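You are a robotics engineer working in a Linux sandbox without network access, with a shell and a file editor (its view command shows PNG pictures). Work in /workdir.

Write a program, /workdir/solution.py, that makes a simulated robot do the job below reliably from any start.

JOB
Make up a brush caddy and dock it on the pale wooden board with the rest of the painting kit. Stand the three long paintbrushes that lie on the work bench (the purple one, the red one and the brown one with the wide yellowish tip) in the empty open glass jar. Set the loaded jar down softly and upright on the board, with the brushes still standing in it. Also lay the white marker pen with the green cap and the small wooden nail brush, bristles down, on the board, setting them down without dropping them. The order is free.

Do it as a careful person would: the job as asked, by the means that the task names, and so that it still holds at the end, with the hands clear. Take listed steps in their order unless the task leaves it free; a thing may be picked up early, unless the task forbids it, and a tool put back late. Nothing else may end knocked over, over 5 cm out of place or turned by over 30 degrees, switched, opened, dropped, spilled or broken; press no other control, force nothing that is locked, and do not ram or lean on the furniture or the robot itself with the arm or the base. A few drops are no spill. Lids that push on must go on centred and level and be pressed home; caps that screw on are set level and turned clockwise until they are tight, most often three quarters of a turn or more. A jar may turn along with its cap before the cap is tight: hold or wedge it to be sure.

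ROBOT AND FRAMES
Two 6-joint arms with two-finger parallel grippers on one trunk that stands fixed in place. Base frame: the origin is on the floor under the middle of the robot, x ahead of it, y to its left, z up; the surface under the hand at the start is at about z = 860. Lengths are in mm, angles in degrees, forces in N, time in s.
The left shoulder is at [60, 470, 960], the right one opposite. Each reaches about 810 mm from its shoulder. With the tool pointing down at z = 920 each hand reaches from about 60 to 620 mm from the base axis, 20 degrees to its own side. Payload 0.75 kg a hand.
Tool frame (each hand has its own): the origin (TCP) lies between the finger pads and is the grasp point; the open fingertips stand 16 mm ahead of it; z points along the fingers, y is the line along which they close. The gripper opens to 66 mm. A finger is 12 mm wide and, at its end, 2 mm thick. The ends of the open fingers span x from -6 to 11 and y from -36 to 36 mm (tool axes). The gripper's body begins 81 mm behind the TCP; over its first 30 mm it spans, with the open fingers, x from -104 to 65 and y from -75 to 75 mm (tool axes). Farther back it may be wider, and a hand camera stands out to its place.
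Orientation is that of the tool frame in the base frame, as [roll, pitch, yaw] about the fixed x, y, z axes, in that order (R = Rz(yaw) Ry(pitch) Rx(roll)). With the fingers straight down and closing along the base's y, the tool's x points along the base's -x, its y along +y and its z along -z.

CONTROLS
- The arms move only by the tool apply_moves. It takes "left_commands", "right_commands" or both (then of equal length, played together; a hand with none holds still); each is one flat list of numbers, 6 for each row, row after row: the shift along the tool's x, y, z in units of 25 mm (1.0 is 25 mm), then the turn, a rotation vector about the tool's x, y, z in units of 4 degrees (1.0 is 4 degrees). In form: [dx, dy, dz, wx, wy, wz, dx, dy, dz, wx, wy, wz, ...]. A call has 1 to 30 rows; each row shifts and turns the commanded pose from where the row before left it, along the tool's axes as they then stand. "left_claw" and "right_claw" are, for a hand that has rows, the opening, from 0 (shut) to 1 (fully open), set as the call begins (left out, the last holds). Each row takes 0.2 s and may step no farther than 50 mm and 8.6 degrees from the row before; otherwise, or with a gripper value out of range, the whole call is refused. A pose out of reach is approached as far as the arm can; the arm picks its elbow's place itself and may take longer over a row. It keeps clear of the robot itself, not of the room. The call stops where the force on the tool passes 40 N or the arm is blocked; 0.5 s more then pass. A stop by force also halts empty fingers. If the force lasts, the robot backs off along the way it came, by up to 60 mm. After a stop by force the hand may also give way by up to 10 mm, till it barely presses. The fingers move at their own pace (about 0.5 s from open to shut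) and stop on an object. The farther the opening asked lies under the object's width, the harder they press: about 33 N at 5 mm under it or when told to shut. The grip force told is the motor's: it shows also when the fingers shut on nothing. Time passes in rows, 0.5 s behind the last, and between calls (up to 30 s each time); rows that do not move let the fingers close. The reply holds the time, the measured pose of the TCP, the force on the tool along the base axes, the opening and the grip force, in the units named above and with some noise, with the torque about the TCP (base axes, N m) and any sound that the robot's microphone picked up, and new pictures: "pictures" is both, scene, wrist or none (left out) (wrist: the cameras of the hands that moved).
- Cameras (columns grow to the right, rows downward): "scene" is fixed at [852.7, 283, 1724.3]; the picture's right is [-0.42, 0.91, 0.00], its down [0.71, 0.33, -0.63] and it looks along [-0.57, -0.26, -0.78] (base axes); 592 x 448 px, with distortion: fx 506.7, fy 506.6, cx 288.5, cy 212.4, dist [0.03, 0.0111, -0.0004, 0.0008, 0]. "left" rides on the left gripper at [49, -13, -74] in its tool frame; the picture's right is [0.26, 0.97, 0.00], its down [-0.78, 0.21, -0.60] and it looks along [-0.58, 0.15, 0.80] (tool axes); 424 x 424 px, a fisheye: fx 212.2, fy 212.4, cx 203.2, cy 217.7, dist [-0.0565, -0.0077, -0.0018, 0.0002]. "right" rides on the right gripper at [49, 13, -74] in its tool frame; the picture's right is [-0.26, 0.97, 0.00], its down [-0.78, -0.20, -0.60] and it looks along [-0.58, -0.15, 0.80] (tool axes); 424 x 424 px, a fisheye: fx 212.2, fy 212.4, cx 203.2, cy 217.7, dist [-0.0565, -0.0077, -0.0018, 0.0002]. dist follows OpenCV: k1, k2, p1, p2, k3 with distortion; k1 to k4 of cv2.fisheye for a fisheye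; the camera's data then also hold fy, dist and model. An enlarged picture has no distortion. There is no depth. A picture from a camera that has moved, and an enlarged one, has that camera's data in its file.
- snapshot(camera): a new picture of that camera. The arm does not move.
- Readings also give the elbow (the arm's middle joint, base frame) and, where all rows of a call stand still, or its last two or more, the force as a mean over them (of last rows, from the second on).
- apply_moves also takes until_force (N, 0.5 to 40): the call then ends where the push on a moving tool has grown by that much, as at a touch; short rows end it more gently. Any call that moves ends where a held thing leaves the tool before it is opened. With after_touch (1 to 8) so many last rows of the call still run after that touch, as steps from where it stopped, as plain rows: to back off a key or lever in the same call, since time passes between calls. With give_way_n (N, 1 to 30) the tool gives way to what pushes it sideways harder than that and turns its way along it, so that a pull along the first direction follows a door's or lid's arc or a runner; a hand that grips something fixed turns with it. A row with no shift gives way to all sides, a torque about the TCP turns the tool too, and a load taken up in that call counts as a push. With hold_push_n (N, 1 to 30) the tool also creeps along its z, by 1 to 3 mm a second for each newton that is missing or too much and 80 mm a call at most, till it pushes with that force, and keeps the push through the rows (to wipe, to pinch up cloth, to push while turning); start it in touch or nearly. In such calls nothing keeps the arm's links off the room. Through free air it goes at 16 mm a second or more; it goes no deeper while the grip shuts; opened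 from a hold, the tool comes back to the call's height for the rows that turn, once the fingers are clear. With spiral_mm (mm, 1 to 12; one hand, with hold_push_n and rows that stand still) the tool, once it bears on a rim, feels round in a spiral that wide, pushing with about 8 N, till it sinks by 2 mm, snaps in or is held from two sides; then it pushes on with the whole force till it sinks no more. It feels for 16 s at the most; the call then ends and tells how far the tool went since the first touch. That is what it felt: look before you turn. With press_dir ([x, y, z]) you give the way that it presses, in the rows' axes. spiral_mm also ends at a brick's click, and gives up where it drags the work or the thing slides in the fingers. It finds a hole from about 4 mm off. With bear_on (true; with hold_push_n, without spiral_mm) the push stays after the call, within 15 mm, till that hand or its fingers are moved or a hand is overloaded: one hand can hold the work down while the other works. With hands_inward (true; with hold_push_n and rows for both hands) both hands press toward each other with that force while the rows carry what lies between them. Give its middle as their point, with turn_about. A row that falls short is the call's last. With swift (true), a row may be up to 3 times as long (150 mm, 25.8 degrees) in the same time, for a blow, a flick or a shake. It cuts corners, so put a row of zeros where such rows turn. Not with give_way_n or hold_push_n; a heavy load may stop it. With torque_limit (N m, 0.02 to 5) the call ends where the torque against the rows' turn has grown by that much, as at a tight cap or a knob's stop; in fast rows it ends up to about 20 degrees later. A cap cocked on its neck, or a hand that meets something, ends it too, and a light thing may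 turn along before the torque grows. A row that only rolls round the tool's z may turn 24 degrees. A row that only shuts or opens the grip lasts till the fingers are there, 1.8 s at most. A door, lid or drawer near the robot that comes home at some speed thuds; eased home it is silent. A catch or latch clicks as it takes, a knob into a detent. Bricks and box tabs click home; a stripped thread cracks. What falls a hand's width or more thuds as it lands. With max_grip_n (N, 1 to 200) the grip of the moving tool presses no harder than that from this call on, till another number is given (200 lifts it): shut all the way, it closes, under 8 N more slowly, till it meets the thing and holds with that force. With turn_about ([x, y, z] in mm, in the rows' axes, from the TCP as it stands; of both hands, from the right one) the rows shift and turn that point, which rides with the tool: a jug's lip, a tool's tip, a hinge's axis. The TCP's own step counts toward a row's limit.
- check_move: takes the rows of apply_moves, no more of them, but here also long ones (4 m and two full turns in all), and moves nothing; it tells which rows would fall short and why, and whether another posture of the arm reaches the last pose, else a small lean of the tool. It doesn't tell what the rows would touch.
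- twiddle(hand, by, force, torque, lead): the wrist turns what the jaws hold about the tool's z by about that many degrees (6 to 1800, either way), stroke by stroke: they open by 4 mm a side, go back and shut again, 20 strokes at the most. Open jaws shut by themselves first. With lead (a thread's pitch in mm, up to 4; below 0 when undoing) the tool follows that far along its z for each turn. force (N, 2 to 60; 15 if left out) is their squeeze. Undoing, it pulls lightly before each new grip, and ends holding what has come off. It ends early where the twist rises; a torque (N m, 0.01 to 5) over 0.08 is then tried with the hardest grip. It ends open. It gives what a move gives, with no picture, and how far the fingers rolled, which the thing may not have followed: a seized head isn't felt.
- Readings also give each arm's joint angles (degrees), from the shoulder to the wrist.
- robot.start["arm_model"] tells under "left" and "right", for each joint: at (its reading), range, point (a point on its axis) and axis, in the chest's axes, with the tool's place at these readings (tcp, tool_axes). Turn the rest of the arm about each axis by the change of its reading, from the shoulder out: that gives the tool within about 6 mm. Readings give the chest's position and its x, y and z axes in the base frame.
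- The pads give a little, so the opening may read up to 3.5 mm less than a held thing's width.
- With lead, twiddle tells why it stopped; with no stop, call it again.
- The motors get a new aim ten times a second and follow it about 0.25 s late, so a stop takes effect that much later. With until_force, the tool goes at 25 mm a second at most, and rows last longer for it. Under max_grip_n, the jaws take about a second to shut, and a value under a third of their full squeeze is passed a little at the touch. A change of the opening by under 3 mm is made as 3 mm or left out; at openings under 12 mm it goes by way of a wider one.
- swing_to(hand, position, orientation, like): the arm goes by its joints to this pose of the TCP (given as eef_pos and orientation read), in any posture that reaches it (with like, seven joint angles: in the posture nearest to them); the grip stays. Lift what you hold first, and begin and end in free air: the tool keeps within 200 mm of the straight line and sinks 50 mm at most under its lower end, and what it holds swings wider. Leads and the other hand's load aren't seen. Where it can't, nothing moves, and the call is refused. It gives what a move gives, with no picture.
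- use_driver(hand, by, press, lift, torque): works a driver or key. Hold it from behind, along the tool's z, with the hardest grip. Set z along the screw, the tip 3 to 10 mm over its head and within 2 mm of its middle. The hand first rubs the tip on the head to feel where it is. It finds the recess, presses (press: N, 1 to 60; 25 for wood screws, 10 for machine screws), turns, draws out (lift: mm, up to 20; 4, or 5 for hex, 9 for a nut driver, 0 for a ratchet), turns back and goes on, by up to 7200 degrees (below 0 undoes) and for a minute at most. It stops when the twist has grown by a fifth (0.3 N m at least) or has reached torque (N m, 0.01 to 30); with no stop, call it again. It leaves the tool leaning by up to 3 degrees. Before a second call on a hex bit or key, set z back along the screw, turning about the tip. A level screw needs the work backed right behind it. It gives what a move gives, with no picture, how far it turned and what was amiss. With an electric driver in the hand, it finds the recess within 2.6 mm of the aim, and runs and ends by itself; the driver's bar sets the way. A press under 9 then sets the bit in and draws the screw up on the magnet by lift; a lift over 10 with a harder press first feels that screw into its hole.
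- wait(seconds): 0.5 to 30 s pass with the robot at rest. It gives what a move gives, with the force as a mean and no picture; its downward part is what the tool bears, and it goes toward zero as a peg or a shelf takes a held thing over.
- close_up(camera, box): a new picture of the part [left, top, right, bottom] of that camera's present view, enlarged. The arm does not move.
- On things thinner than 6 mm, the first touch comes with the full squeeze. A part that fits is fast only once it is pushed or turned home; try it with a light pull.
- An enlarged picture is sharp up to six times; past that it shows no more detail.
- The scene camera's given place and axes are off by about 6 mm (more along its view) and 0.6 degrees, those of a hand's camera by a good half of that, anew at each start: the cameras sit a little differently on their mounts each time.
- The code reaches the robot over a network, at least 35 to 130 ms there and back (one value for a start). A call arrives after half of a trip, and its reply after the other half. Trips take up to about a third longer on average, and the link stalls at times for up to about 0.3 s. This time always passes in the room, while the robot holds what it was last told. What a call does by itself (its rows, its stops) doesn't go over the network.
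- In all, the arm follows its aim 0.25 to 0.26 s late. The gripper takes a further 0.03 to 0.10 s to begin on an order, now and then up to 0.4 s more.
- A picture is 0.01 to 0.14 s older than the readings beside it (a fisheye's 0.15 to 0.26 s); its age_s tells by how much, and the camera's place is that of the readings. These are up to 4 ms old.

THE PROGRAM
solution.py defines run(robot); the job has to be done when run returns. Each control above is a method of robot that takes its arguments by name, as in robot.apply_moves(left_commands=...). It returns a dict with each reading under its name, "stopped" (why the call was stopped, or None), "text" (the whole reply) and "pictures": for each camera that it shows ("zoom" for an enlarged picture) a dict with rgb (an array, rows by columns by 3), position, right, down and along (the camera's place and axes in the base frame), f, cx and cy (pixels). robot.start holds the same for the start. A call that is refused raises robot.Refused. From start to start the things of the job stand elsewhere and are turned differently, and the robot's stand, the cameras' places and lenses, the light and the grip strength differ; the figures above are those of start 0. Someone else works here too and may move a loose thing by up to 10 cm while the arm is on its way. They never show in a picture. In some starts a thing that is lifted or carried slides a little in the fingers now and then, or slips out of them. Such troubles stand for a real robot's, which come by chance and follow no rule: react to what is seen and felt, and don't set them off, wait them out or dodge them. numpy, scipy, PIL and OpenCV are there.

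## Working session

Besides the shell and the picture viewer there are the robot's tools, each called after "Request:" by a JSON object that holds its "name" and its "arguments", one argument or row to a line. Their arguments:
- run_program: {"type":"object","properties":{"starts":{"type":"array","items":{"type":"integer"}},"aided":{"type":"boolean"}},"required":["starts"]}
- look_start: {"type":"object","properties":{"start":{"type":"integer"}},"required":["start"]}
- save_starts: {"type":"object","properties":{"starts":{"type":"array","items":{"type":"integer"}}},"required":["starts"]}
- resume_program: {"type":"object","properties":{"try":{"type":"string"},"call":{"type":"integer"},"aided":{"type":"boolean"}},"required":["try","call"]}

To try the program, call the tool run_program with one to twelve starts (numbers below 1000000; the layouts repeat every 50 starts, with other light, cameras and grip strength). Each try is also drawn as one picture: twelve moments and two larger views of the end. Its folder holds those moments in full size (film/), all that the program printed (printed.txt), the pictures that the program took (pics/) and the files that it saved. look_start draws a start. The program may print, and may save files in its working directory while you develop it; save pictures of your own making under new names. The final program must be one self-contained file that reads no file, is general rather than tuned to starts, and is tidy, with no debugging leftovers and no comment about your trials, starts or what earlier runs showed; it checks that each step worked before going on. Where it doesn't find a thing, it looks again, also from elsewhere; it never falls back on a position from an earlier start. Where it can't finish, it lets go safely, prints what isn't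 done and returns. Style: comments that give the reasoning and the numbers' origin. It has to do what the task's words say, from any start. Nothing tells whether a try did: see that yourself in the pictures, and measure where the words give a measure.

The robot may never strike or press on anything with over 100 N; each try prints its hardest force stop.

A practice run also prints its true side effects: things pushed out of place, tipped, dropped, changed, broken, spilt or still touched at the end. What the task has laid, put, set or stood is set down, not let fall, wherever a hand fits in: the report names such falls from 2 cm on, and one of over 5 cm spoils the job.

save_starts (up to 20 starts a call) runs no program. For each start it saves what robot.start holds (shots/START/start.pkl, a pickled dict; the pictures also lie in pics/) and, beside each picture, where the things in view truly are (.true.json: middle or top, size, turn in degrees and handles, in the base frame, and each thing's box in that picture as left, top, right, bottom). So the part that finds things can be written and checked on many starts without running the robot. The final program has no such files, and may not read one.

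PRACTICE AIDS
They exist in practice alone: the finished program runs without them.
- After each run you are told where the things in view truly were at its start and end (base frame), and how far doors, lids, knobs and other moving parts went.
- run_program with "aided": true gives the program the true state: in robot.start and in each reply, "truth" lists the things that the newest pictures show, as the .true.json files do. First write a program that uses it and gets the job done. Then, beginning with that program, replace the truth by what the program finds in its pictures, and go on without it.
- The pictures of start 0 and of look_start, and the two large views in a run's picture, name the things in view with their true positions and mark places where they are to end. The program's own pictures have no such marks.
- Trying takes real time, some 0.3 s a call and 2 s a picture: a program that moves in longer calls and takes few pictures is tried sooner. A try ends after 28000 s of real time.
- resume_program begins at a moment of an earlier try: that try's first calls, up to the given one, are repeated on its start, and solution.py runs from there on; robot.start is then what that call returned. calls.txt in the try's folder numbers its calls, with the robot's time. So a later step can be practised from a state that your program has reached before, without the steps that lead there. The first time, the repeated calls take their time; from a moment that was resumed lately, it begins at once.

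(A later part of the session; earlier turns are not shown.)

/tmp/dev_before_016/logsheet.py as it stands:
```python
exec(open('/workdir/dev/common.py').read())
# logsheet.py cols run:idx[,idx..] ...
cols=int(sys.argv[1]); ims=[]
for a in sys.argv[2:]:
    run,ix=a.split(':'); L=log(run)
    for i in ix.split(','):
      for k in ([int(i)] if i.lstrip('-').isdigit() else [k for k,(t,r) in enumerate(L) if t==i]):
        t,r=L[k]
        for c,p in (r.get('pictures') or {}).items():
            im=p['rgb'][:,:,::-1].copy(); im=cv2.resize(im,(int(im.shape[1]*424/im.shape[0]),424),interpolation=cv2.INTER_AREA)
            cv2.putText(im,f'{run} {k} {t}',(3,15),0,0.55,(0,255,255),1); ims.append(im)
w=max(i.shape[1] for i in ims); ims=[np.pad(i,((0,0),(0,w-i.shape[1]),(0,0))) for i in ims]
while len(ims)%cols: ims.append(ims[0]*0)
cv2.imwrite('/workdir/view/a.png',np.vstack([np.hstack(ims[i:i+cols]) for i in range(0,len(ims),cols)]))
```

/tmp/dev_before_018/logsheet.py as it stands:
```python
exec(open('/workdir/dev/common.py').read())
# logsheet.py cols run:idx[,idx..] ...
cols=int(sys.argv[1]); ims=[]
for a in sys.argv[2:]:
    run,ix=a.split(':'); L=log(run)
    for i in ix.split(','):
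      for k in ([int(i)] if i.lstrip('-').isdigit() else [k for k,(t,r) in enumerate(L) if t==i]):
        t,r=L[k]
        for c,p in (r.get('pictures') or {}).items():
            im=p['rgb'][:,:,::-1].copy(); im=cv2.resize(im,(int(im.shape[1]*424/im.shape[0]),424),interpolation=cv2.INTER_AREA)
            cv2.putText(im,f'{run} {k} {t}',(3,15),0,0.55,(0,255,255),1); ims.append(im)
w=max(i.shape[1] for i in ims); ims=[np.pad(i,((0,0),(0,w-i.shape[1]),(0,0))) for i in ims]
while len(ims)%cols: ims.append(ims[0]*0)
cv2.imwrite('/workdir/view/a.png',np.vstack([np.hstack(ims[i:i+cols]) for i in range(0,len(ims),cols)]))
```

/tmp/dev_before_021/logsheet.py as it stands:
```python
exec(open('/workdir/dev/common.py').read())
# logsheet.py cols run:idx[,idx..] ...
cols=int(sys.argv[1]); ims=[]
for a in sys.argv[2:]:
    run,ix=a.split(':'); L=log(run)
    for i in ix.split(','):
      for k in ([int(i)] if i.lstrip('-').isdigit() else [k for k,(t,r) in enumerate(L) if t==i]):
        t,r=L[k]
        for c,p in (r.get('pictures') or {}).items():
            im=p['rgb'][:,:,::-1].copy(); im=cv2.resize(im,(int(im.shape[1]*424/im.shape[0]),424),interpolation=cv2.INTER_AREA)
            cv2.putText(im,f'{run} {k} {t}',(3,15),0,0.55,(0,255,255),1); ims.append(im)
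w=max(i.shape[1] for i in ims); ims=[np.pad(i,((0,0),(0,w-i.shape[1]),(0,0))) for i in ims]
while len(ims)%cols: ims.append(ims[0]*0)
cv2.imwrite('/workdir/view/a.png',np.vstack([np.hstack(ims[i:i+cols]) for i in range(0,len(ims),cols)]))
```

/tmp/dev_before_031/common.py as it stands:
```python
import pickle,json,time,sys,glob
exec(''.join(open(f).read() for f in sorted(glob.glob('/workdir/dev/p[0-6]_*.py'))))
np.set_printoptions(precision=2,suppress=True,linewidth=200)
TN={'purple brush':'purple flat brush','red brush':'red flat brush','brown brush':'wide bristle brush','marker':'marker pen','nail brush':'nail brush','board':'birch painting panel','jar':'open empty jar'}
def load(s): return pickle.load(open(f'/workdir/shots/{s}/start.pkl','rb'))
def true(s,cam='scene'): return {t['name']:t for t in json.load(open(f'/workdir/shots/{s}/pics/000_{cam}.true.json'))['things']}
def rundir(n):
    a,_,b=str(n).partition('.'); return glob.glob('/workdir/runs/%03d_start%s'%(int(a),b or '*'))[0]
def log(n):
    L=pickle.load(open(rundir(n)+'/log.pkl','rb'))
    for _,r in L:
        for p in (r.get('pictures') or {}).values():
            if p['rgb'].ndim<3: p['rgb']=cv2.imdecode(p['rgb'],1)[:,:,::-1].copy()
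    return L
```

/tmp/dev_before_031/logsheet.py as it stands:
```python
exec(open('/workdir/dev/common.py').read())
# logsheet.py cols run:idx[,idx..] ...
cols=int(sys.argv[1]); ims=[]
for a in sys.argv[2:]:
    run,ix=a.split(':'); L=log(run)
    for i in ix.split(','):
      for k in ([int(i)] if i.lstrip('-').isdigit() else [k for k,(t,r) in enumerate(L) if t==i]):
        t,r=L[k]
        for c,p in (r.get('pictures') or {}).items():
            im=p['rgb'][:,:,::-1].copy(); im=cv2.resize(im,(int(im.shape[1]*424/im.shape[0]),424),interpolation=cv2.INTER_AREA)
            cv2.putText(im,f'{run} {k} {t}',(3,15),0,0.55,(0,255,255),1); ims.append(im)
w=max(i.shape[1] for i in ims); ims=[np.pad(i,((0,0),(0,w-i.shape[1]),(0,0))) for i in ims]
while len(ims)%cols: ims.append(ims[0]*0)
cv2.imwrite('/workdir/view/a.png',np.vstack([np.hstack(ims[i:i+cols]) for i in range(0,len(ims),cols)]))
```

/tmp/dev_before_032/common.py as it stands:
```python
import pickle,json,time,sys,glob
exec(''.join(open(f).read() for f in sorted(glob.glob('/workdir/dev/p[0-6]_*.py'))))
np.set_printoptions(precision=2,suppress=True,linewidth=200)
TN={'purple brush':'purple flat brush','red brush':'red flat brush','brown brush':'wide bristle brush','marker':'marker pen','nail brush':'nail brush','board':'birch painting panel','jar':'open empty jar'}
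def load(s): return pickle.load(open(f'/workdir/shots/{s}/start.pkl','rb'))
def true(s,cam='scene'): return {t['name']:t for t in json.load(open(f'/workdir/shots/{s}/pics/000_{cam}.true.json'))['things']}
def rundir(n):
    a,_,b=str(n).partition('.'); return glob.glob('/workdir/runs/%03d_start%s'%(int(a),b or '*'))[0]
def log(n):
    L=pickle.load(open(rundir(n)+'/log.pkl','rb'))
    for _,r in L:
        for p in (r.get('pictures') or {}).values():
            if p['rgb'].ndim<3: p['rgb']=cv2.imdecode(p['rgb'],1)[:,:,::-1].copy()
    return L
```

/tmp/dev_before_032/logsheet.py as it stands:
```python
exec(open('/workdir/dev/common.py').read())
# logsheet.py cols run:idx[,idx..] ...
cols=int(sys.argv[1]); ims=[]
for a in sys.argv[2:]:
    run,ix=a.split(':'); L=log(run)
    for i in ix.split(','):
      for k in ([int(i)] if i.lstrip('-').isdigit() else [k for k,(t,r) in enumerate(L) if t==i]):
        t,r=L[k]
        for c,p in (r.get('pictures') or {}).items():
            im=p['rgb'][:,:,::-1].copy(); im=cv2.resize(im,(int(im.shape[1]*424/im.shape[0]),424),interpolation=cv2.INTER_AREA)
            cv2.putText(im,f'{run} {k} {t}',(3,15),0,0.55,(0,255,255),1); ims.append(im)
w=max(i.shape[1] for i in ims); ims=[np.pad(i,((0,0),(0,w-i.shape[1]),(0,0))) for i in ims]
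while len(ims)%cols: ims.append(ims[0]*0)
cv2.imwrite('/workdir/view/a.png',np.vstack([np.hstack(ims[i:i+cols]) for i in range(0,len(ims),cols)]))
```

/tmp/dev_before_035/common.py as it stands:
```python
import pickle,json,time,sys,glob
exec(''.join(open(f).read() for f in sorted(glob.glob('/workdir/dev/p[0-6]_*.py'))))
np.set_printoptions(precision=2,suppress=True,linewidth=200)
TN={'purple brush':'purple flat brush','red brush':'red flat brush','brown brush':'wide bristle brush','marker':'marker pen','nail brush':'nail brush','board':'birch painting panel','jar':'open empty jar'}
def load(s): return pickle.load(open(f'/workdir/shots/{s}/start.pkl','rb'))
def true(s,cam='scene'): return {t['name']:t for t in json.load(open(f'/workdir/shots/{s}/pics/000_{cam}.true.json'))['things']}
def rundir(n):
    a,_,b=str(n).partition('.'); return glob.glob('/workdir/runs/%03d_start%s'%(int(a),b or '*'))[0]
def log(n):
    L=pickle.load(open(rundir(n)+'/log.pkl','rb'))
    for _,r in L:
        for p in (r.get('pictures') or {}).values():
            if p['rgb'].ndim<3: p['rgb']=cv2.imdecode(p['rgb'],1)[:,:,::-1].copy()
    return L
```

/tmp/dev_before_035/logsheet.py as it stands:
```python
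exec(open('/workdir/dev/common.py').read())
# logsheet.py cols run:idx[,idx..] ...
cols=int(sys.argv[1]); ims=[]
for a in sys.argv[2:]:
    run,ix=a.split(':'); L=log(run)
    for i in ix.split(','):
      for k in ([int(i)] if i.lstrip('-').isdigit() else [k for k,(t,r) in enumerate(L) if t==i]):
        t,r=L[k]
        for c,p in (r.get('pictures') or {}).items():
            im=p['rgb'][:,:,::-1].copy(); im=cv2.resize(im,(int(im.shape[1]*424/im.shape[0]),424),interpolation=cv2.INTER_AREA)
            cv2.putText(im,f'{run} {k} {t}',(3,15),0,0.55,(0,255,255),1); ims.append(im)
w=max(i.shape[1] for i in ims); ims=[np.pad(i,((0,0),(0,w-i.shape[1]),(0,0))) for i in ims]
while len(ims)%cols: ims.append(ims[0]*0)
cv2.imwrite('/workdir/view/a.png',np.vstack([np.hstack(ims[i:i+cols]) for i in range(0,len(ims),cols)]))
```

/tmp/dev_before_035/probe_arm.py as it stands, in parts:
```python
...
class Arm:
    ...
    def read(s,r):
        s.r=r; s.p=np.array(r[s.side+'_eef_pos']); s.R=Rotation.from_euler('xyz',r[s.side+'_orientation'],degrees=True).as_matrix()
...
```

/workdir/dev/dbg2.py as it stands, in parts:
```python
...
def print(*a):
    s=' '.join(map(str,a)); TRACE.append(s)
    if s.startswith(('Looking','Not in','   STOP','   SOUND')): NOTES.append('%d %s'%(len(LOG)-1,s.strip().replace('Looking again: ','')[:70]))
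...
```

Request:
{"name": "run_program", "arguments": {
  "starts": [507,559,552,663,520,589,567,580],
  "aided": true
}}

```text
start 507: the program ran to its end; ended at 330 s after 195 calls; force stops 0; side effects: catch jar tipped; picture: runs/036_start507/film.png
truly, at the start (base frame, mm): purple flat brush middle [521.0, 160.0, 865.0], turned 78.0 degrees; open empty jar middle [514.0, -2.0, 903.0], turned 85.0 degrees; red flat brush middle [398.0, 319.0, 865.0], turned 90.0 degrees; wide bristle brush middle [445.0, -138.0, 865.0], turned 169.0 degrees; birch painting panel middle [358.0, 9.0, 869.0], turned 86.0 degrees; marker pen middle [317.0, 269.0, 869.0], turned -101.0 degrees; nail brush middle [412.0, -268.0, 877.0], turned 146.0 degrees
truly, at the end (base frame, mm): purple flat brush middle [618.0, -41.0, 931.0], turned -7.0 degrees; open empty jar middle [559.0, -21.0, 909.0], turned 83.0 degrees; red flat brush middle [606.0, -49.0, 934.0], turned -11.0 degrees; wide bristle brush middle [613.0, -25.0, 932.0], turned -12.0 degrees; birch painting panel middle [358.0, 9.0, 869.0], turned 86.0 degrees; marker pen middle [315.0, 11.0, 887.0], turned 90.0 degrees; nail brush middle [373.0, -31.0, 895.0], turned -50.0 degrees; pestle middle [407.0, 779.0, 954.0], turned -34.0 degrees; recipe card middle [380.0, -730.0, 860.0], its own corners [[338.0, -669.0, 860.0], [346.0, -796.0, 860.0], [422.0, -791.0, 860.0], [413.0, -664.0, 860.0]], 100% lying open; weighing dish middle [450.0, 590.0, 875.0], turned -90.0 degrees; mortar middle [436.0, 760.0, 905.0], turned -60.0 degrees; batch stamp middle [530.0, -670.0, 899.0], turned -90.0 degrees
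{'name': 'jar', 'n': 3}
BAD ['purple brush', 'red brush', 'brown brush', 'jar'] calls 196 cpu 51 inset [8, 6, -170] apart [9, 30, 30] | 167 INJECT drop jar at [884.0, 972.0]; 167 jar tilt 54; 168 the left hand was stopped: the held thing left the tool; 195 Not in place: brown brush, jar

start 559: the program ran to its end; ended at 353 s after 218 calls; force stops 0; side effects: none; picture: runs/036_start559/film.png
truly, at the start (base frame, mm): purple flat brush middle [440.0, 270.0, 865.0], turned -90.0 degrees; open empty jar middle [504.0, 48.0, 903.0], turned 158.0 degrees; red flat brush middle [370.0, 285.0, 865.0], turned 69.0 degrees; wide bristle brush middle [344.0, -113.0, 865.0], turned -10.0 degrees; birch painting panel middle [296.0, 36.0, 869.0], turned 82.0 degrees; marker pen middle [261.0, 283.0, 869.0], turned -98.0 degrees; nail brush middle [299.0, -241.0, 877.0], turned 78.0 degrees; batch stamp middle [480.0, -670.0, 899.0], turned -90.0 degrees; recipe card middle [330.0, -730.0, 860.0], its own corners [[288.0, -669.0, 860.0], [297.0, -796.0, 860.0], [372.0, -791.0, 860.0], [363.0, -664.0, 860.0]], 100% lying open; navy jar lid middle [634.0, 131.0, 865.0], turned -90.0 degrees; pigment spoon middle [600.0, 275.0, 867.0], turned 5.0 degrees; red-stained jar lid middle [597.0, 13.0, 865.0], turned 90.0 degrees
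truly, at the end (base frame, mm): purple flat brush middle [345.0, 75.0, 973.0], turned -12.0 degrees; open empty jar middle [321.0, 76.0, 921.0], turned 128.0 degrees; red flat brush middle [340.0, 86.0, 970.0], turned -7.0 degrees; wide bristle brush middle [340.0, 65.0, 970.0], turned -16.0 degrees; birch painting panel middle [296.0, 36.0, 869.0], turned 82.0 degrees; marker pen middle [252.0, 48.0, 887.0], turned 79.0 degrees; nail brush middle [304.0, -4.0, 895.0], turned -56.0 degrees; weighing dish middle [400.0, 590.0, 875.0], turned -90.0 degrees; recipe card middle [330.0, -730.0, 860.0], its own corners [[288.0, -669.0, 860.0], [297.0, -796.0, 860.0], [372.0, -791.0, 860.0], [363.0, -664.0, 860.0]], 100% lying open; batch stamp middle [480.0, -670.0, 899.0], turned -90.0 degrees; porcelain muller middle [535.0, 610.0, 911.0], turned -90.0 degrees; ink pad middle [380.0, -900.0, 868.0], turned -90.0 degrees
{'name': 'jar', 'n': 2}
OK calls 219 cpu 52 inset [7, 9, 12] apart [10, 19, 11] | 174 INJECT drop jar at [868.0, 957.0]; 178 STOP 178 stopped in row 1 (left hand): the held thing left the tool; t; 178 the left hand was stopped: stopped in row 1 (left hand): the held thin

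start 552: the program ran to its end; ended at 340 s after 198 calls; force stops 0; side effects: catch jar tipped; catch jar was dropped, not set down; picture: runs/036_start552/film.png
truly, at the start (base frame, mm): purple flat brush middle [390.0, 170.0, 865.0], turned -90.0 degrees; open empty jar middle [430.0, -33.0, 903.0], turned 177.0 degrees; red flat brush middle [314.0, 240.0, 865.0], turned 107.0 degrees; wide bristle brush middle [446.0, -183.0, 865.0], turned 90.0 degrees; birch painting panel middle [283.0, -49.0, 869.0], turned -104.0 degrees; marker pen middle [259.0, 87.0, 869.0], turned -172.0 degrees; nail brush middle [311.0, -335.0, 877.0], turned 176.0 degrees; red-stained jar lid middle [547.0, -87.0, 865.0], turned 90.0 degrees; red pigment jar middle [582.0, -183.0, 917.0], turned -90.0 degrees; pigment spoon middle [550.0, 175.0, 867.0], turned 5.0 degrees; navy jar lid middle [584.0, 31.0, 865.0], turned -90.0 degrees; violet pigment jar middle [620.0, -108.0, 917.0], turned -90.0 degrees; pencil middle [571.0, -242.0, 863.0], turned 157.0 degrees; lilac tissue middle [549.0, -303.0, 860.0], its own corners [[527.0, -226.0, 860.0], [476.0, -334.0, 860.0], [571.0, -379.0, 860.0], [622.0, -271.0, 860.0]], 100% lying open; white tissue middle [547.0, -324.0, 861.0], its own corners [[518.0, -250.0, 861.0], [477.0, -362.0, 860.0], [575.0, -398.0, 860.0], [616.0, -286.0, 862.0]], 100% lying open; granite grinding slab middle [565.0, 335.0, 870.0], turned -87.0 degrees
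truly, at the end (base frame, mm): purple flat brush middle [543.0, -27.0, 873.0], turned 13.0 degrees; open empty jar middle [435.0, -39.0, 893.0], turned -101.0 degrees; red flat brush middle [562.0, -47.0, 873.0], turned -1.0 degrees; wide bristle brush middle [446.0, -183.0, 865.0], turned 90.0 degrees; birch painting panel middle [282.0, -48.0, 869.0], turned -104.0 degrees; marker pen middle [236.0, -39.0, 887.0], turned -103.0 degrees; nail brush middle [282.0, -86.0, 895.0], turned 115.0 degrees; pestle middle [307.0, 679.0, 954.0], turned -34.0 degrees; mortar middle [336.0, 660.0, 905.0], turned -60.0 degrees; weighing dish middle [350.0, 490.0, 875.0], turned -90.0 degrees; recipe card middle [280.0, -830.0, 860.0], its own corners [[238.0, -769.0, 860.0], [247.0, -896.0, 860.0], [322.0, -891.0, 860.0], [313.0, -764.0, 860.0]], 100% lying open; porcelain muller middle [485.0, 510.0, 911.0], turned -90.0 degrees; batch stamp middle [430.0, -770.0, 899.0], turned -90.0 degrees
truly, parts that move: right hot plate heat dial turns from 210 (shut) to 0 (open) degrees: 210 at the start, 210 to 210 on the way, 210 at the end
{'name': 'jar', 'n': 4}
BAD ['purple brush', 'red brush', 'brown brush', 'jar'] calls 199 cpu 52 inset [8, 9, -114] apart [6, 30, 30] | 121 INJECT drop jar at [904.0, 990.0]; 121 jar tilt 90; 122 the left hand was stopped: the held thing left the tool; 198 Not in place: brown brush, jar

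start 663: the program ran to its end; ended at 330 s after 199 calls; force stops 0; side effects: none; picture: runs/036_start663/film.png
truly, at the start (base frame, mm): purple flat brush middle [590.0, 203.0, 865.0], turned 5.0 degrees; open empty jar middle [552.0, 59.0, 903.0], turned -39.0 degrees; red flat brush middle [425.0, 397.0, 865.0], turned 155.0 degrees; wide bristle brush middle [495.0, -194.0, 865.0], turned -74.0 degrees; birch painting panel middle [421.0, 34.0, 869.0], turned 94.0 degrees; marker pen middle [308.0, 286.0, 869.0], turned 88.0 degrees; nail brush middle [384.0, -244.0, 877.0], turned 23.0 degrees
truly, at the end (base frame, mm): purple flat brush middle [468.0, -2.0, 974.0], turned -20.0 degrees; open empty jar middle [444.0, -2.0, 921.0], turned -60.0 degrees; red flat brush middle [463.0, -11.0, 967.0], turned -27.0 degrees; wide bristle brush middle [458.0, -20.0, 971.0], turned -30.0 degrees; birch painting panel middle [421.0, 34.0, 869.0], turned 94.0 degrees; marker pen middle [379.0, 36.0, 887.0], turned 90.0 degrees; nail brush middle [439.0, 85.0, 895.0], turned -131.0 degrees; recipe card middle [380.0, -730.0, 860.0], its own corners [[338.0, -669.0, 860.0], [347.0, -796.0, 860.0], [422.0, -791.0, 860.0], [413.0, -664.0, 860.0]], 100% lying open; batch stamp middle [530.0, -670.0, 899.0], turned -90.0 degrees
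truly, parts that move: right hot plate heat dial turns from 210 (shut) to 0 (open) degrees: 210 at the start, 210 to 210 on the way, 210 at the end
OK calls 200 cpu 48 inset [9, 0, 11] apart [11, 23, 14] | 126 tip at [ 1.  2. 21.]

start 520: the program ran to its end; ended at 327 s after 201 calls; force stops 0; side effects: none; picture: runs/036_start520/film.png
truly, at the start (base frame, mm): purple flat brush middle [481.0, 146.0, 865.0], turned -83.0 degrees; open empty jar middle [548.0, -59.0, 903.0], turned 22.0 degrees; red flat brush middle [434.0, 188.0, 865.0], turned 89.0 degrees; wide bristle brush middle [441.0, -309.0, 865.0], turned 13.0 degrees; birch painting panel middle [392.0, -86.0, 869.0], turned 90.0 degrees; marker pen middle [335.0, 200.0, 869.0], turned 139.0 degrees; nail brush middle [333.0, -389.0, 877.0], turned 21.0 degrees; red pigment jar middle [682.0, -183.0, 917.0], turned -90.0 degrees; red-stained jar lid middle [647.0, -88.0, 865.0], turned 90.0 degrees
truly, at the end (base frame, mm): purple flat brush middle [434.0, -29.0, 973.0], turned 9.0 degrees; open empty jar middle [413.0, -41.0, 921.0], turned 20.0 degrees; red flat brush middle [434.0, -40.0, 967.0], turned 3.0 degrees; wide bristle brush middle [433.0, -51.0, 971.0], turned -6.0 degrees; birch painting panel middle [393.0, -85.0, 869.0], turned 90.0 degrees; marker pen middle [348.0, -87.0, 887.0], turned -89.0 degrees; nail brush middle [416.0, -122.0, 895.0], turned 128.0 degrees; pestle middle [407.0, 679.0, 954.0], turned -34.0 degrees; mortar middle [436.0, 660.0, 905.0], turned -60.0 degrees; weighing dish middle [450.0, 490.0, 875.0], turned -90.0 degrees; recipe card middle [380.0, -830.0, 860.0], its own corners [[338.0, -769.0, 860.0], [346.0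, -896.0, 860.0], [422.0, -891.0, 860.0], [413.0, -764.0, 860.0]], 100% lying open; batch stamp middle [530.0, -770.0, 899.0], turned -90.0 degrees
OK calls 202 cpu 44 inset [9, 3, 11] apart [20, 23, 5] |

start 589: the program ran to its end; ended at 402 s after 242 calls; force stops 0; side effects: none; picture: runs/036_start589/film.png
truly, at the start (base frame, mm): purple flat brush middle [453.0, 378.0, 865.0], turned -97.0 degrees; open empty jar middle [539.0, 127.0, 903.0], turned -40.0 degrees; red flat brush middle [354.0, 242.0, 865.0], turned -84.0 degrees; wide bristle brush middle [480.0, -256.0, 865.0], turned 88.0 degrees; birch painting panel middle [309.0, -10.0, 869.0], turned -180.0 degrees; marker pen middle [251.0, 201.0, 869.0], turned 95.0 degrees; nail brush middle [301.0, -199.0, 877.0], turned 179.0 degrees; red-stained jar lid middle [597.0, 12.0, 865.0], turned 90.0 degrees; red pigment jar middle [632.0, -83.0, 917.0], turned -90.0 degrees; lilac tissue middle [599.0, -203.0, 860.0], its own corners [[577.0, -126.0, 860.0], [526.0, -235.0, 860.0], [621.0, -279.0, 860.0], [672.0, -171.0, 860.0]], 100% lying open; pigment spoon middle [600.0, 275.0, 867.0], turned 5.0 degrees; pencil middle [621.0, -142.0, 863.0], turned 157.0 degrees; white tissue middle [597.0, -224.0, 861.0], its own corners [[568.0, -150.0, 861.0], [527.0, -262.0, 860.0], [625.0, -298.0, 860.0], [666.0, -186.0, 862.0]], 100% lying open; navy jar lid middle [634.0, 131.0, 865.0], turned -90.0 degrees; violet pigment jar middle [670.0, -8.0, 917.0], turned -90.0 degrees
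truly, at the end (base frame, mm): purple flat brush middle [373.0, -21.0, 973.0], turned 9.0 degrees; open empty jar middle [350.0, -29.0, 921.0], turned -31.0 degrees; red flat brush middle [360.0, -29.0, 972.0], turned 5.0 degrees; wide bristle brush middle [372.0, -32.0, 970.0], turned 7.0 degrees; birch painting panel middle [309.0, -10.0, 869.0], turned -180.0 degrees; marker pen middle [311.0, 31.0, 887.0], turned 1.0 degrees; nail brush middle [264.0, -33.0, 895.0], turned -138.0 degrees; weighing dish middle [400.0, 590.0, 875.0], turned -90.0 degrees; recipe card middle [330.0, -730.0, 860.0], its own corners [[288.0, -669.0, 860.0], [296.0, -796.0, 860.0], [372.0, -791.0, 860.0], [363.0, -664.0, 860.0]], 100% lying open; batch stamp middle [480.0, -670.0, 899.0], turned -90.0 degrees; porcelain muller middle [535.0, 610.0, 911.0], turned -90.0 degrees; ink pad middle [380.0, -900.0, 868.0], turned -90.0 degrees
truly, parts that move: right hot plate heat dial turns from 210 (shut) to 0 (open) degrees: 210 at the start, 210 to 210 on the way, 210 at the end
OK calls 243 cpu 58 inset [13, 1, 12] apart [15, 19, 13] | 203 STOP 203 stopped in row 3 (right hand): the held thing left the tool; ; 203 the right hand was stopped: stopped in row 3 (right hand): the held th

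start 567: the program ran to its end; ended at 435 s after 260 calls; force stops 0; side effects: catch jar tipped; picture: runs/036_start567/film.png
truly, at the start (base frame, mm): purple flat brush middle [464.0, 356.0, 865.0], turned -84.0 degrees; open empty jar middle [565.0, 146.0, 903.0], turned 93.0 degrees; red flat brush middle [419.0, 185.0, 865.0], turned -176.0 degrees; wide bristle brush middle [507.0, -86.0, 865.0], turned -95.0 degrees; birch painting panel middle [352.0, 18.0, 869.0], turned -90.0 degrees; marker pen middle [307.0, 322.0, 869.0], turned 103.0 degrees; nail brush middle [375.0, -326.0, 877.0], turned -145.0 degrees; recipe card middle [380.0, -730.0, 860.0], its own corners [[338.0, -669.0, 860.0], [347.0, -796.0, 860.0], [422.0, -791.0, 860.0], [413.0, -664.0, 860.0]], 100% lying open; batch stamp middle [530.0, -670.0, 899.0], turned -90.0 degrees
truly, at the end (base frame, mm): purple flat brush middle [350.0, 283.0, 867.0], turned 91.0 degrees; open empty jar middle [357.0, 166.0, 893.0], turned -2.0 degrees; red flat brush middle [380.0, 287.0, 867.0], turned 75.0 degrees; wide bristle brush middle [479.0, 70.0, 874.0], turned 16.0 degrees; birch painting panel middle [352.0, 18.0, 869.0], turned -90.0 degrees; marker pen middle [306.0, 20.0, 887.0], turned 90.0 degrees; nail brush middle [367.0, -17.0, 895.0], turned -51.0 degrees; weighing dish middle [450.0, 590.0, 875.0], turned -90.0 degrees; pestle middle [407.0, 779.0, 954.0], turned -34.0 degrees; recipe card middle [380.0, -730.0, 860.0], its own corners [[338.0, -669.0, 860.0], [347.0, -796.0, 860.0], [422.0, -791.0, 860.0], [413.0, -664.0, 860.0]], 100% lying open; mortar middle [436.0, 760.0, 905.0], turned -60.0 degrees; batch stamp middle [530.0, -670.0, 899.0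], turned -90.0 degrees; porcelain muller middle [585.0, 610.0, 911.0], turned -90.0 degrees
BAD ['purple brush', 'red brush', 'brown brush', 'jar'] calls 261 cpu 57 inset [9, 11, -91] apart [13, 30, 30] | 184 tip at [ 26. -25.   9.]; ~208 purple fla [-37  35   7]; ~208 open empty [-19  24   0]; ~208 red flat b [-24  31   3]; ~209 purple fla [  -6  174 -113]; ~209 open empty [  5  71 -28]; 209 jar tilt 90; ~209 red flat b [  17  173 -104]; 219 the jar is not where it was

start 580: the program ran to its end; ended at 332 s after 219 calls; force stops 0; side effects: none; picture: runs/036_start580/film.png
truly, at the start (base frame, mm): purple flat brush middle [418.0, 233.0, 865.0], turned -88.0 degrees; open empty jar middle [414.0, 36.0, 903.0], turned 116.0 degrees; red flat brush middle [309.0, 324.0, 865.0], turned -68.0 degrees; wide bristle brush middle [427.0, -178.0, 865.0], turned 70.0 degrees; birch painting panel middle [278.0, -1.0, 869.0], turned -93.0 degrees; marker pen middle [202.0, 275.0, 869.0], turned 95.0 degrees; nail brush middle [316.0, -198.0, 877.0], turned 175.0 degrees; red pigment jar middle [582.0, -83.0, 917.0], turned -90.0 degrees; red-stained jar lid middle [547.0, 13.0, 865.0], turned 90.0 degrees; lilac tissue middle [549.0, -203.0, 860.0], its own corners [[527.0, -126.0, 860.0], [476.0, -234.0, 860.0], [571.0, -279.0, 860.0], [622.0, -171.0, 860.0]], 100% lying open; pencil middle [571.0, -142.0, 863.0], turned 157.0 degrees; pigment spoon middle [550.0, 275.0, 867.0], turned 5.0 degrees; white tissue middle [547.0, -224.0, 861.0], its own corners [[518.0, -150.0, 861.0], [477.0, -262.0, 860.0], [575.0, -298.0, 860.0], [616.0, -186.0, 862.0]], 100% lying open; violet pigment jar middle [620.0, -8.0, 917.0], turned -90.0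 degrees; navy jar lid middle [584.0, 131.0, 865.0], turned -90.0 degrees; ochre pigment jar middle [644.0, -128.0, 918.0], turned -90.0 degrees
truly, at the end (base frame, mm): purple flat brush middle [324.0, 55.0, 975.0], turned -4.0 degrees; open empty jar middle [301.0, 47.0, 921.0], turned 116.0 degrees; red flat brush middle [322.0, 46.0, 967.0], turned -2.0 degrees; wide bristle brush middle [321.0, 36.0, 971.0], turned -4.0 degrees; birch painting panel middle [278.0, -1.0, 869.0], turned -93.0 degrees; marker pen middle [231.0, 3.0, 887.0], turned 77.0 degrees; nail brush middle [268.0, -60.0, 895.0], turned -51.0 degrees; weighing dish middle [350.0, 590.0, 875.0], turned -90.0 degrees; pestle middle [307.0, 779.0, 954.0], turned -34.0 degrees; recipe card middle [280.0, -730.0, 860.0], its own corners [[238.0, -669.0, 860.0], [247.0, -796.0, 860.0], [322.0, -791.0, 860.0], [313.0, -664.0, 860.0]], 100% lying open; mortar middle [336.0, 760.0, 905.0], turned -60.0 degrees; batch stamp middle [430.0, -670.0, 899.0], turned -90.0 degrees; porcelain muller middle [485.0, 610.0, 911.0], turned -90.0 degrees; ink pad middle [330.0, -900.0, 868.0], turned -90.0 degrees
BAD ['nail brush'] calls 220 cpu 49 inset [-2, -11, 7] apart [-3, 15, 30] | 67 touch nail brush foot 891
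```

```bash
cd /workdir && echo 567; sed -n '/^16[0-9] survey/,/^22[0-9] survey/p' runs/036_start567/trace.txt | grep -v has_fallen | cut -c1-190 | head -70; echo 589; grep -B12 -A12 "STOP 203" runs/036_start589/trace.txt | grep -v has_fallen | cut -c1-170; echo 580; sed -n '/bring_to_board   <left marker/,/stand_in_jar/p' runs/036_start580/trace.txt | cut -c1-170 | head -60
```

```text
567
589
  189 in_the_way -> None 
190 pick_jar   <right jar az180 t-45 r0>
  195 hidden -> True jar
  195 fit_jar -> <jar [361.6 -56.  852.4] y0 s0.44 err [  7.6 -26. ] 0> 
  199 fit_jar -> <jar [361.8 -53.7 853.2] y0 s0.49 err [  7.8 -23.7] 0> 
  200 fit_jar -> <jar [361.8 -53.7 854.8] y0 s0.50 err [  7.8 -23.7] 0> 
  202 grip -> 52.6 z 967.4
   STOP 203 stopped in row 3 (right hand): the held thing left the tool; the commanded pose is now the measured one
Looking again: the right hand was stopped: stopped in row 3 (right hand): the held thing left the tool; the commanded pose is now the measured one
207 survey 
  208 inspect -> <jar [353.7 -41.4 878. ] y0 s0.66 err [ 5.7 -9.4] 0> 
580
31 bring_to_board   <left marker az0 t0 r0> 
  30 roomiest -> 13.97 <marker [229.1   8.8 878. ] y87 s0.00 err [  25.1 -267.2] -8> 
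  34 board_moved -> False 
35 set_down   <marker [229.1   8.8 878. ] y87 s0.00 err [1.1 3.8] 5> [229.2  10.8 897.1] 
  35 scan -> <marker [221.1  10.8 900.4] y84 s0.66 err [-6.9  5.8] 2> 
  35 load_error -> [-8.  2.  0.] 
  40 touch_down -> True z 895.8 gap 15.4 F [-0.3, -2.3, 9.1] ([235.0, 2.0, 887.0], 82.0, 2, [877.0, 896.0])
  41 scan -> <marker [229.1   7.8 878. ] y84 s0.65 err [-5.9  5.8] 2> 
  41 load_error -> [ 0. -1.  0.] 
45 survey 
  46 inspect -> <marker [228.1   7.8 878. ] y82 s0.78 err [-6.9  5.8] 0> 
  46 in_the_way -> None 
47 pick   <right nail brush az0 t-20 r0>
  47 home_in -> <nail brush [ 308.1 -185.2  860. ] y175 s0.90 err [-7.9 12.8] 0> 
  48 home_in -> <nail brush [ 307.8 -189.2  860. ] y173 s0.80 err [-8.2  8.8] -2> 
  52 grip -> 35.2 z 892.1
  53 lift -> None gap 35.2
54 bring_to_board   <right nail brush az0 t-20 r0> 
  53 roomiest -> 13.62 <nail brush [286.9 -32.4 878. ] y-53 s0.00 err [-29.1 165.6] -47> 
  57 board_moved -> False 
58 set_down   <nail brush [286.9 -32.4 878. ] y-53 s0.00 err [-6.1  9.6] -3> [288.3 -34.3 910.1] 
  58 scan -> <nail brush [311.9 -17.4 904.5] y-56 s0.26 err [18.9 24.6] -6> 
  58 load_error -> [0. 0. 0.] 
  62 touch_down -> True z 915.2 gap 35.2 F [1.0, 0.7, 8.7] ([292.0, -43.0, 896.0], -50.0, 5, [878.0, 915.0])
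  63 scan -> <nail brush [308.9 -18.4 878. ] y-56 s0.34 err [16.9 24.6] -6> 
  63 load_error -> [22. 14.  0.] 
  67 touch_down -> True z 928.6 gap 35.2 F [3.1, 3.4, 8.8] ([271.0, -57.0, 909.0], -50.0, 4, [891.0, 928.0])
   ~68 marker pen by [-4.  1.  0.] to [231.0, 3.0, 887.0] yaw 82.0 77.0 tilt 0
71 survey 
  72 inspect -> <nail brush [266.9 -52.4 878. ] y-53 s0.42 err [-1.1  7.6] -2> 
  73 inspect -> <nail brush [293. -23. 878.] y128 s0.40 err [25. 37.] -1> 
  74 inspect -> <nail brush [228.5  30.  878. ] y71 s-0.08 err [-39.5  90. ] -58> 
  75 inspect -> <nail brush [ 565.  -122.5  860. ] y160 s0.23 err [297.  -62.5] 31> 
  76 inspect -> <nail brush [ 616.5 -139.5  860. ] y86 s0.24 err [348.5 -79.5] -43> 
  77 inspect -> <nail brush [ 634. -102.  860.] y48 s0.24 err [366. -42.] -81> 
  78 inspect -> <nail brush [492.5 347.  860. ] y91 s0.24 err [224.5 407. ] -38> 
  78 hidden -> False nail brush
  79 inspect -> <marker [224.1   8.8 878. ] y77 s0.85 err [-6.9  5.8] 0> 
  79 in_the_way -> None 
80 stand_in_jar   <left red brush az180 t15 r0>
```

```bash
cd /workdir && awk '/^1[67][0-9] stand_in_jar/{p=1} p' runs/036_start567/trace.txt | grep -v has_fallen | cut -c1-200 | head -48; echo 589;  grep -A14 "^207 survey" runs/036_start589/trace.txt | grep -v has_fallen| cut -c1-150; grep -n "pick_jar\|fit_jar\|grip -> 5\|lift -> None gap 5" runs/036_start589/trace.txt | cut -c1-120; python3 dev/logsheet.py 2 36.580:58,63,72,73
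```

```text
589
207 survey 
  208 inspect -> <jar [353.7 -41.4 878. ] y0 s0.66 err [ 5.7 -9.4] 0> 
  208 in_the_way -> None 
112:132 pick_jar   <left jar az180 t-45 r0>
115:  135 fit_jar -> <jar [533.1 133.6 844. ] y0 s0.46 err [-5.9  6.6] 0> 
116:  136 fit_jar -> <jar [533.2 132.  851.2] y0 s0.48 err [-5.8  5. ] 0> 
117:  139 fit_jar -> <jar [531.2 131.8 855.2] y0 s0.52 err [-7.8  4.8] 0> 
118:  142 grip -> 55.2 z 948.8
119:  144 lift -> None gap 55.2
173:190 pick_jar   <right jar az180 t-45 r0>
175:  195 fit_jar -> <jar [361.6 -56.  852.4] y0 s0.44 err [  7.6 -26. ] 0> 
176:  199 fit_jar -> <jar [361.8 -53.7 853.2] y0 s0.49 err [  7.8 -23.7] 0> 
177:  200 fit_jar -> <jar [361.8 -53.7 854.8] y0 s0.50 err [  7.8 -23.7] 0> 
178:  202 grip -> 52.6 z 967.4
196:209 pick_jar   <left jar az180 t-45 r0>
198:  214 fit_jar -> <jar [351.  -29.5 859.6] y0 s0.41 err [3.  2.5] 0> 
199:  216 fit_jar -> <jar [358.9 -27.4 856.4] y0 s0.44 err [10.9  4.6] 0> 
200:  218 fit_jar -> <jar [355.2 -30.9 852.4] y0 s0.44 err [7.2 1.1] 0> 
201:  223 grip -> 53.4 z 965.3
202:  225 lift -> None gap 53.4
```

View /workdir/view/a.png

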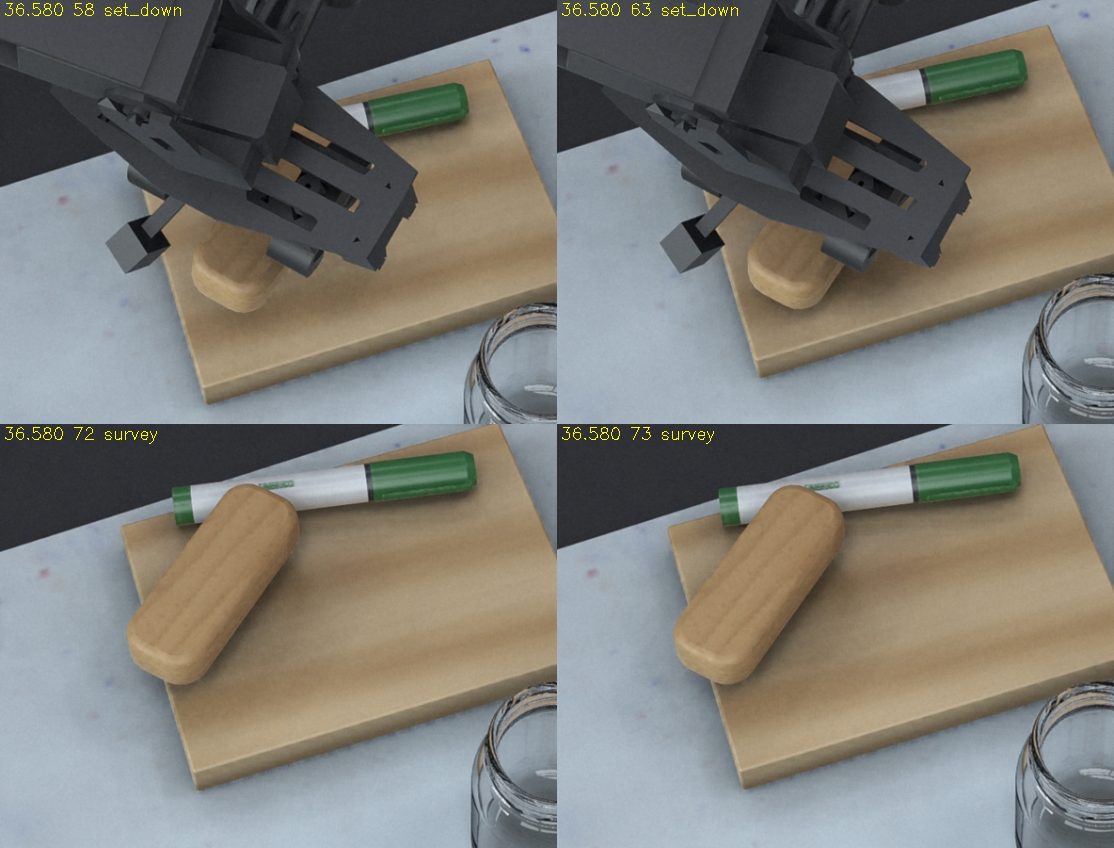

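```bash
cd /workdir && grep -v has_fallen runs/036_start567/trace.txt | awk '/stand_in_jar   <.*brown/{p=1} p' | cut -c1-200 | head -64
```

```text
157 stand_in_jar   <right brown brush az180 t20 r0>
  157 standing -> 0.80 20 
158 pick   <right brown brush az180 t20 r0>
  158 home_in -> <brown brush [509.1 -74.6 860. ] y267 s0.88 err [ 2.1 11.4] 2> 
  158 refine -> <brown brush [509.1 -75.6 860. ] y267 s1.09 err [ 2.1 10.4] 2 lead 0.67> 
  159 home_in -> <brown brush [508.  -77.5 860. ] y267 s0.89 err [1.  8.5] 2> 
  162 touch_down -> True z 879.9 gap 33.6 F [-1.5, -0.9, 6.7]
   ~163 wide bristle brush by [ 4. -1.  0.] to [511.0, -87.0, 865.0] yaw -95.0 -95.0 tilt 1
  163 grip -> 8.7 z 879.6
  165 lift -> None gap 8.7
  166 gauging_spot -> [463.9 -85.8 860. ] 
  172 touch_down -> True z 969.5 gap 8.7 F [1.9, 3.9, 8.0] ([479.0, -77.0, 959.0], 13.0, 84, [859.0, 1059.0])
  173 gauge -> 12.20 
  177 hidden -> True jar
  177 fit_tip -> [-25.3  25.6   0. ] 0.66 
  181 hidden -> False jar
  181 fit_rim -> <jar [373.9  64.2 878. ] y0 s0.75 err [ 0.9 -2.8] 0> 
  181 fit_tip -> [-22.8  12.4   0. ] 0.91 
  184 hidden -> True jar
  184 fit_tip -> [ 3.8 10.2  0. ] 0.58 
  184 aim_at_jar ->  true tip rel rim [ 26.3 -25.3   9.2]
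185 lower_into_jar   
   ~186 purple flat brush by [-1.  4.  0.] to [395.0, 66.0, 973.0] yaw -6.0 -3.0 tilt 63
   ~187 purple flat brush by [0. 6. 0.] to [395.0, 72.0, 973.0] yaw -3.0 4.0 tilt 61
   ~187 red flat brush by [-2.  5.  1.] to [389.0, 81.0, 968.0] yaw 2.0 8.0 tilt 67
  188 lower_into_jar -> None [([395.0, 72.0, 973.0], 4.0, 61, [880.0, 1065.0]), ([389.0, 81.0, 968.0], 8.0, 67, [880.0, 1057.0]), ([372.0, 69.0, 921.0], 92.0, 0, [878.0, 964.0])]
190 survey 
  191 inspect -> <brown brush [474.5  71.5 860. ] y17 s0.86 err [-6.5  2.5] -2 lead 0.41> 
  191 in_the_way -> None 
192 stand_in_jar   <left brown brush az180 t15 r-20>
  192 standing -> 0.00 0 
193 pick   <left brown brush az180 t15 r-20>
  195 home_in -> <brown brush [476.   69.9 860. ] y20 s0.72 err [-5.   0.9] 1> 
  195 refine -> <brown brush [476.   69.9 860. ] y20 s0.83 err [-5.   0.9] 1 lead 0.33> 
  197 home_in -> <brown brush [471.3  68.2 860. ] y21 s0.72 err [-9.7 -0.8] 2> 
  200 touch_down -> True z 878.2 gap 33.9 F [3.8, -1.3, 6.0]
  202 touch_down -> True z 875.0 gap 18.2 F [1.5, 1.2, 7.1]
  203 grip -> 9.0 z 875.1
  206 lift -> None gap 9.0
  207 gauging_spot -> [373.9 214.2 860. ] 
   ~208 purple flat brush by [-37.  35.   7.] to [357.0, 109.0, 980.0] yaw 3.0 22.0 tilt 82
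   ~208 open empty jar by [-19.  24.   0.] to [352.0, 95.0, 921.0] yaw 91.0 70.0 tilt 0
   ~208 red flat brush by [-24.  31.   3.] to [364.0, 114.0, 971.0] yaw 7.0 19.0 tilt 106
   ~209 purple flat brush by [  -6.  174. -113.] to [351.0, 283.0, 867.0] yaw 22.0 92.0 tilt 177
   ~209 open empty jar by [  5.  71. -28.] to [357.0, 166.0, 893.0] yaw 70.0 -2.0 tilt 90
   ~209 red flat brush by [  17.  173. -104.] to [381.0, 287.0, 867.0] yaw 19.0 76.0 tilt 178
  214 touch_down -> True z 979.5 gap 8.7 F [1.3, -1.5, 7.4] ([380.0, 222.0, 959.0], -8.0, 94, [859.0, 1059.0])
  215 gauge -> 1.32 
  219 hidden -> False jar
  219 fit_rim -> <jar [368.3  66.3 878. ] y0 s0.10 err [ 11.3 -99.7] 0> 
Looking again: the jar is not where it was
  229 touch_down -> True z 876.2 gap 8.7 F [4.9, -2.8, 8.6] ([479.0, 69.0, 875.0], 16.0, 157, [856.0, 894.0])
233 survey 
  234 inspect -> <jar [377.4  85.2 878. ] y0 s0.15 err [ 20.4 -80.8] 0> 
  235 inspect -> <jar [373.9 121.6 860. ] y0 s0.17 err [ 16.9 -44.4] 0> 
  236 inspect -> <jar [380.2 180.5 860. ] y0 s0.26 err [23.2 14.5] 0> 
  237 inspect -> <jar [397. 268. 860.] y0 s0.05 err [ 40. 102.] 0> 
  238 inspect -> <jar [377.4 -28.3 878. ] y0 s0.03 err [  20.4 -194.3] 0> 
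  238 hidden -> False jar
  239 inspect -> <brown brush [472.5  72.5 860. ] y14 s0.88 err [-6.5  2.5] -2 lead 0.43> 
  240 inspect -> <red brush [374.5 280.  860. ] y74 s0.70 err [-5.5 -7. ] -1 lead 0.00> 
  241 inspect -> <purple brush [375.  284.5 860. ] y254 s0.55 err [25.   1.5] 163 lead 0.05> 
  242 inspect -> <purple brush [347. 276. 860.] y451 s0.67 err [-3. -7.] 0 lead 0.00> 
  243 inspect -> <red brush [346. 282. 860.] y90 s0.61 err [-34.  -5.] 15 lead 0.08> 
```

```bash
cd /workdir && python3 - <<'E'
exec(open('/workdir/dev/common.py').read())
L=log('36.567')
print([(i,t,r['call'][0]) for i,(t,r) in enumerate(L) if 150<i<210 and r.get('pictures')])
print(L[0][1]['pictures']['scene']['position'])
for i in range(203,211): r=L[i][1]; print(i,r.get('left_eef_pos'),r.get('left_orientation'),r.get('left_joint angles'),len(r['call'][1].get('left_commands',[]))//6)
E
python3 dev/logsheet.py 2 36.567:157,177,181,184
```

```text
[(155, 'survey', 'snapshot'), (156, 'survey', 'close_up'), (157, 'stand_in_jar', 'close_up'), (158, 'pick', 'apply_moves'), (159, 'pick', 'apply_moves'), (166, 'stand_in_jar', 'snapshot'), (177, 'stand_in_jar', 'close_up'), (181, 'stand_in_jar', 'close_up'), (184, 'stand_in_jar', 'close_up'), (190, 'survey', 'snapshot'), (191, 'survey', 'close_up'), (192, 'stand_in_jar', 'close_up'), (195, 'pick', 'apply_moves'), (196, 'pick', 'apply_moves'), (197, 'pick', 'apply_moves'), (207, 'stand_in_jar', 'snapshot')]
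[ 851.1 -280.6 1770.8]
203 [491.2, 76.9, 875.1] [-157.7, -13.1, -164.2] [34.4, 45.4, 0.0, 58.7, 25.8, 68.2, 44.6] 4
204 [489.5, 77.3, 890.0] [-158.8, -14.0, -164.5] [34.4, 45.5, 0.0, 55.5, 25.2, 72.5, 46.2] 4
205 [490.8, 78.6, 895.2] [-158.7, -13.3, -163.6] [34.4, 44.5, 0.0, 56.3, 24.7, 71.8, 47.0] 2
206 [490.9, 76.9, 903.7] [-157.9, -13.2, -164.4] [34.4, 44.1, 0.0, 55.5, 25.1, 72.5, 46.6] 2
207 None None None 0
208 [431.4, 132.2, 1017.9] [-157.4, -13.0, -164.3] [32.9, 21.6, 0.0, 72.2, 24.8, 77.9, 47.8] 5
209 [310.0, 264.7, 1030.3] [-177.6, 70.6, -177.5] [73.2, -17.8, 0.0, 141.7, -82.2, 65.6, 120.1] 17
210 [373.2, 214.2, 1021.9] [178.2, 70.2, 177.9] [63.8, -3.8, 0.0, 129.1, -87.6, 57.5, 119.3] 3
```

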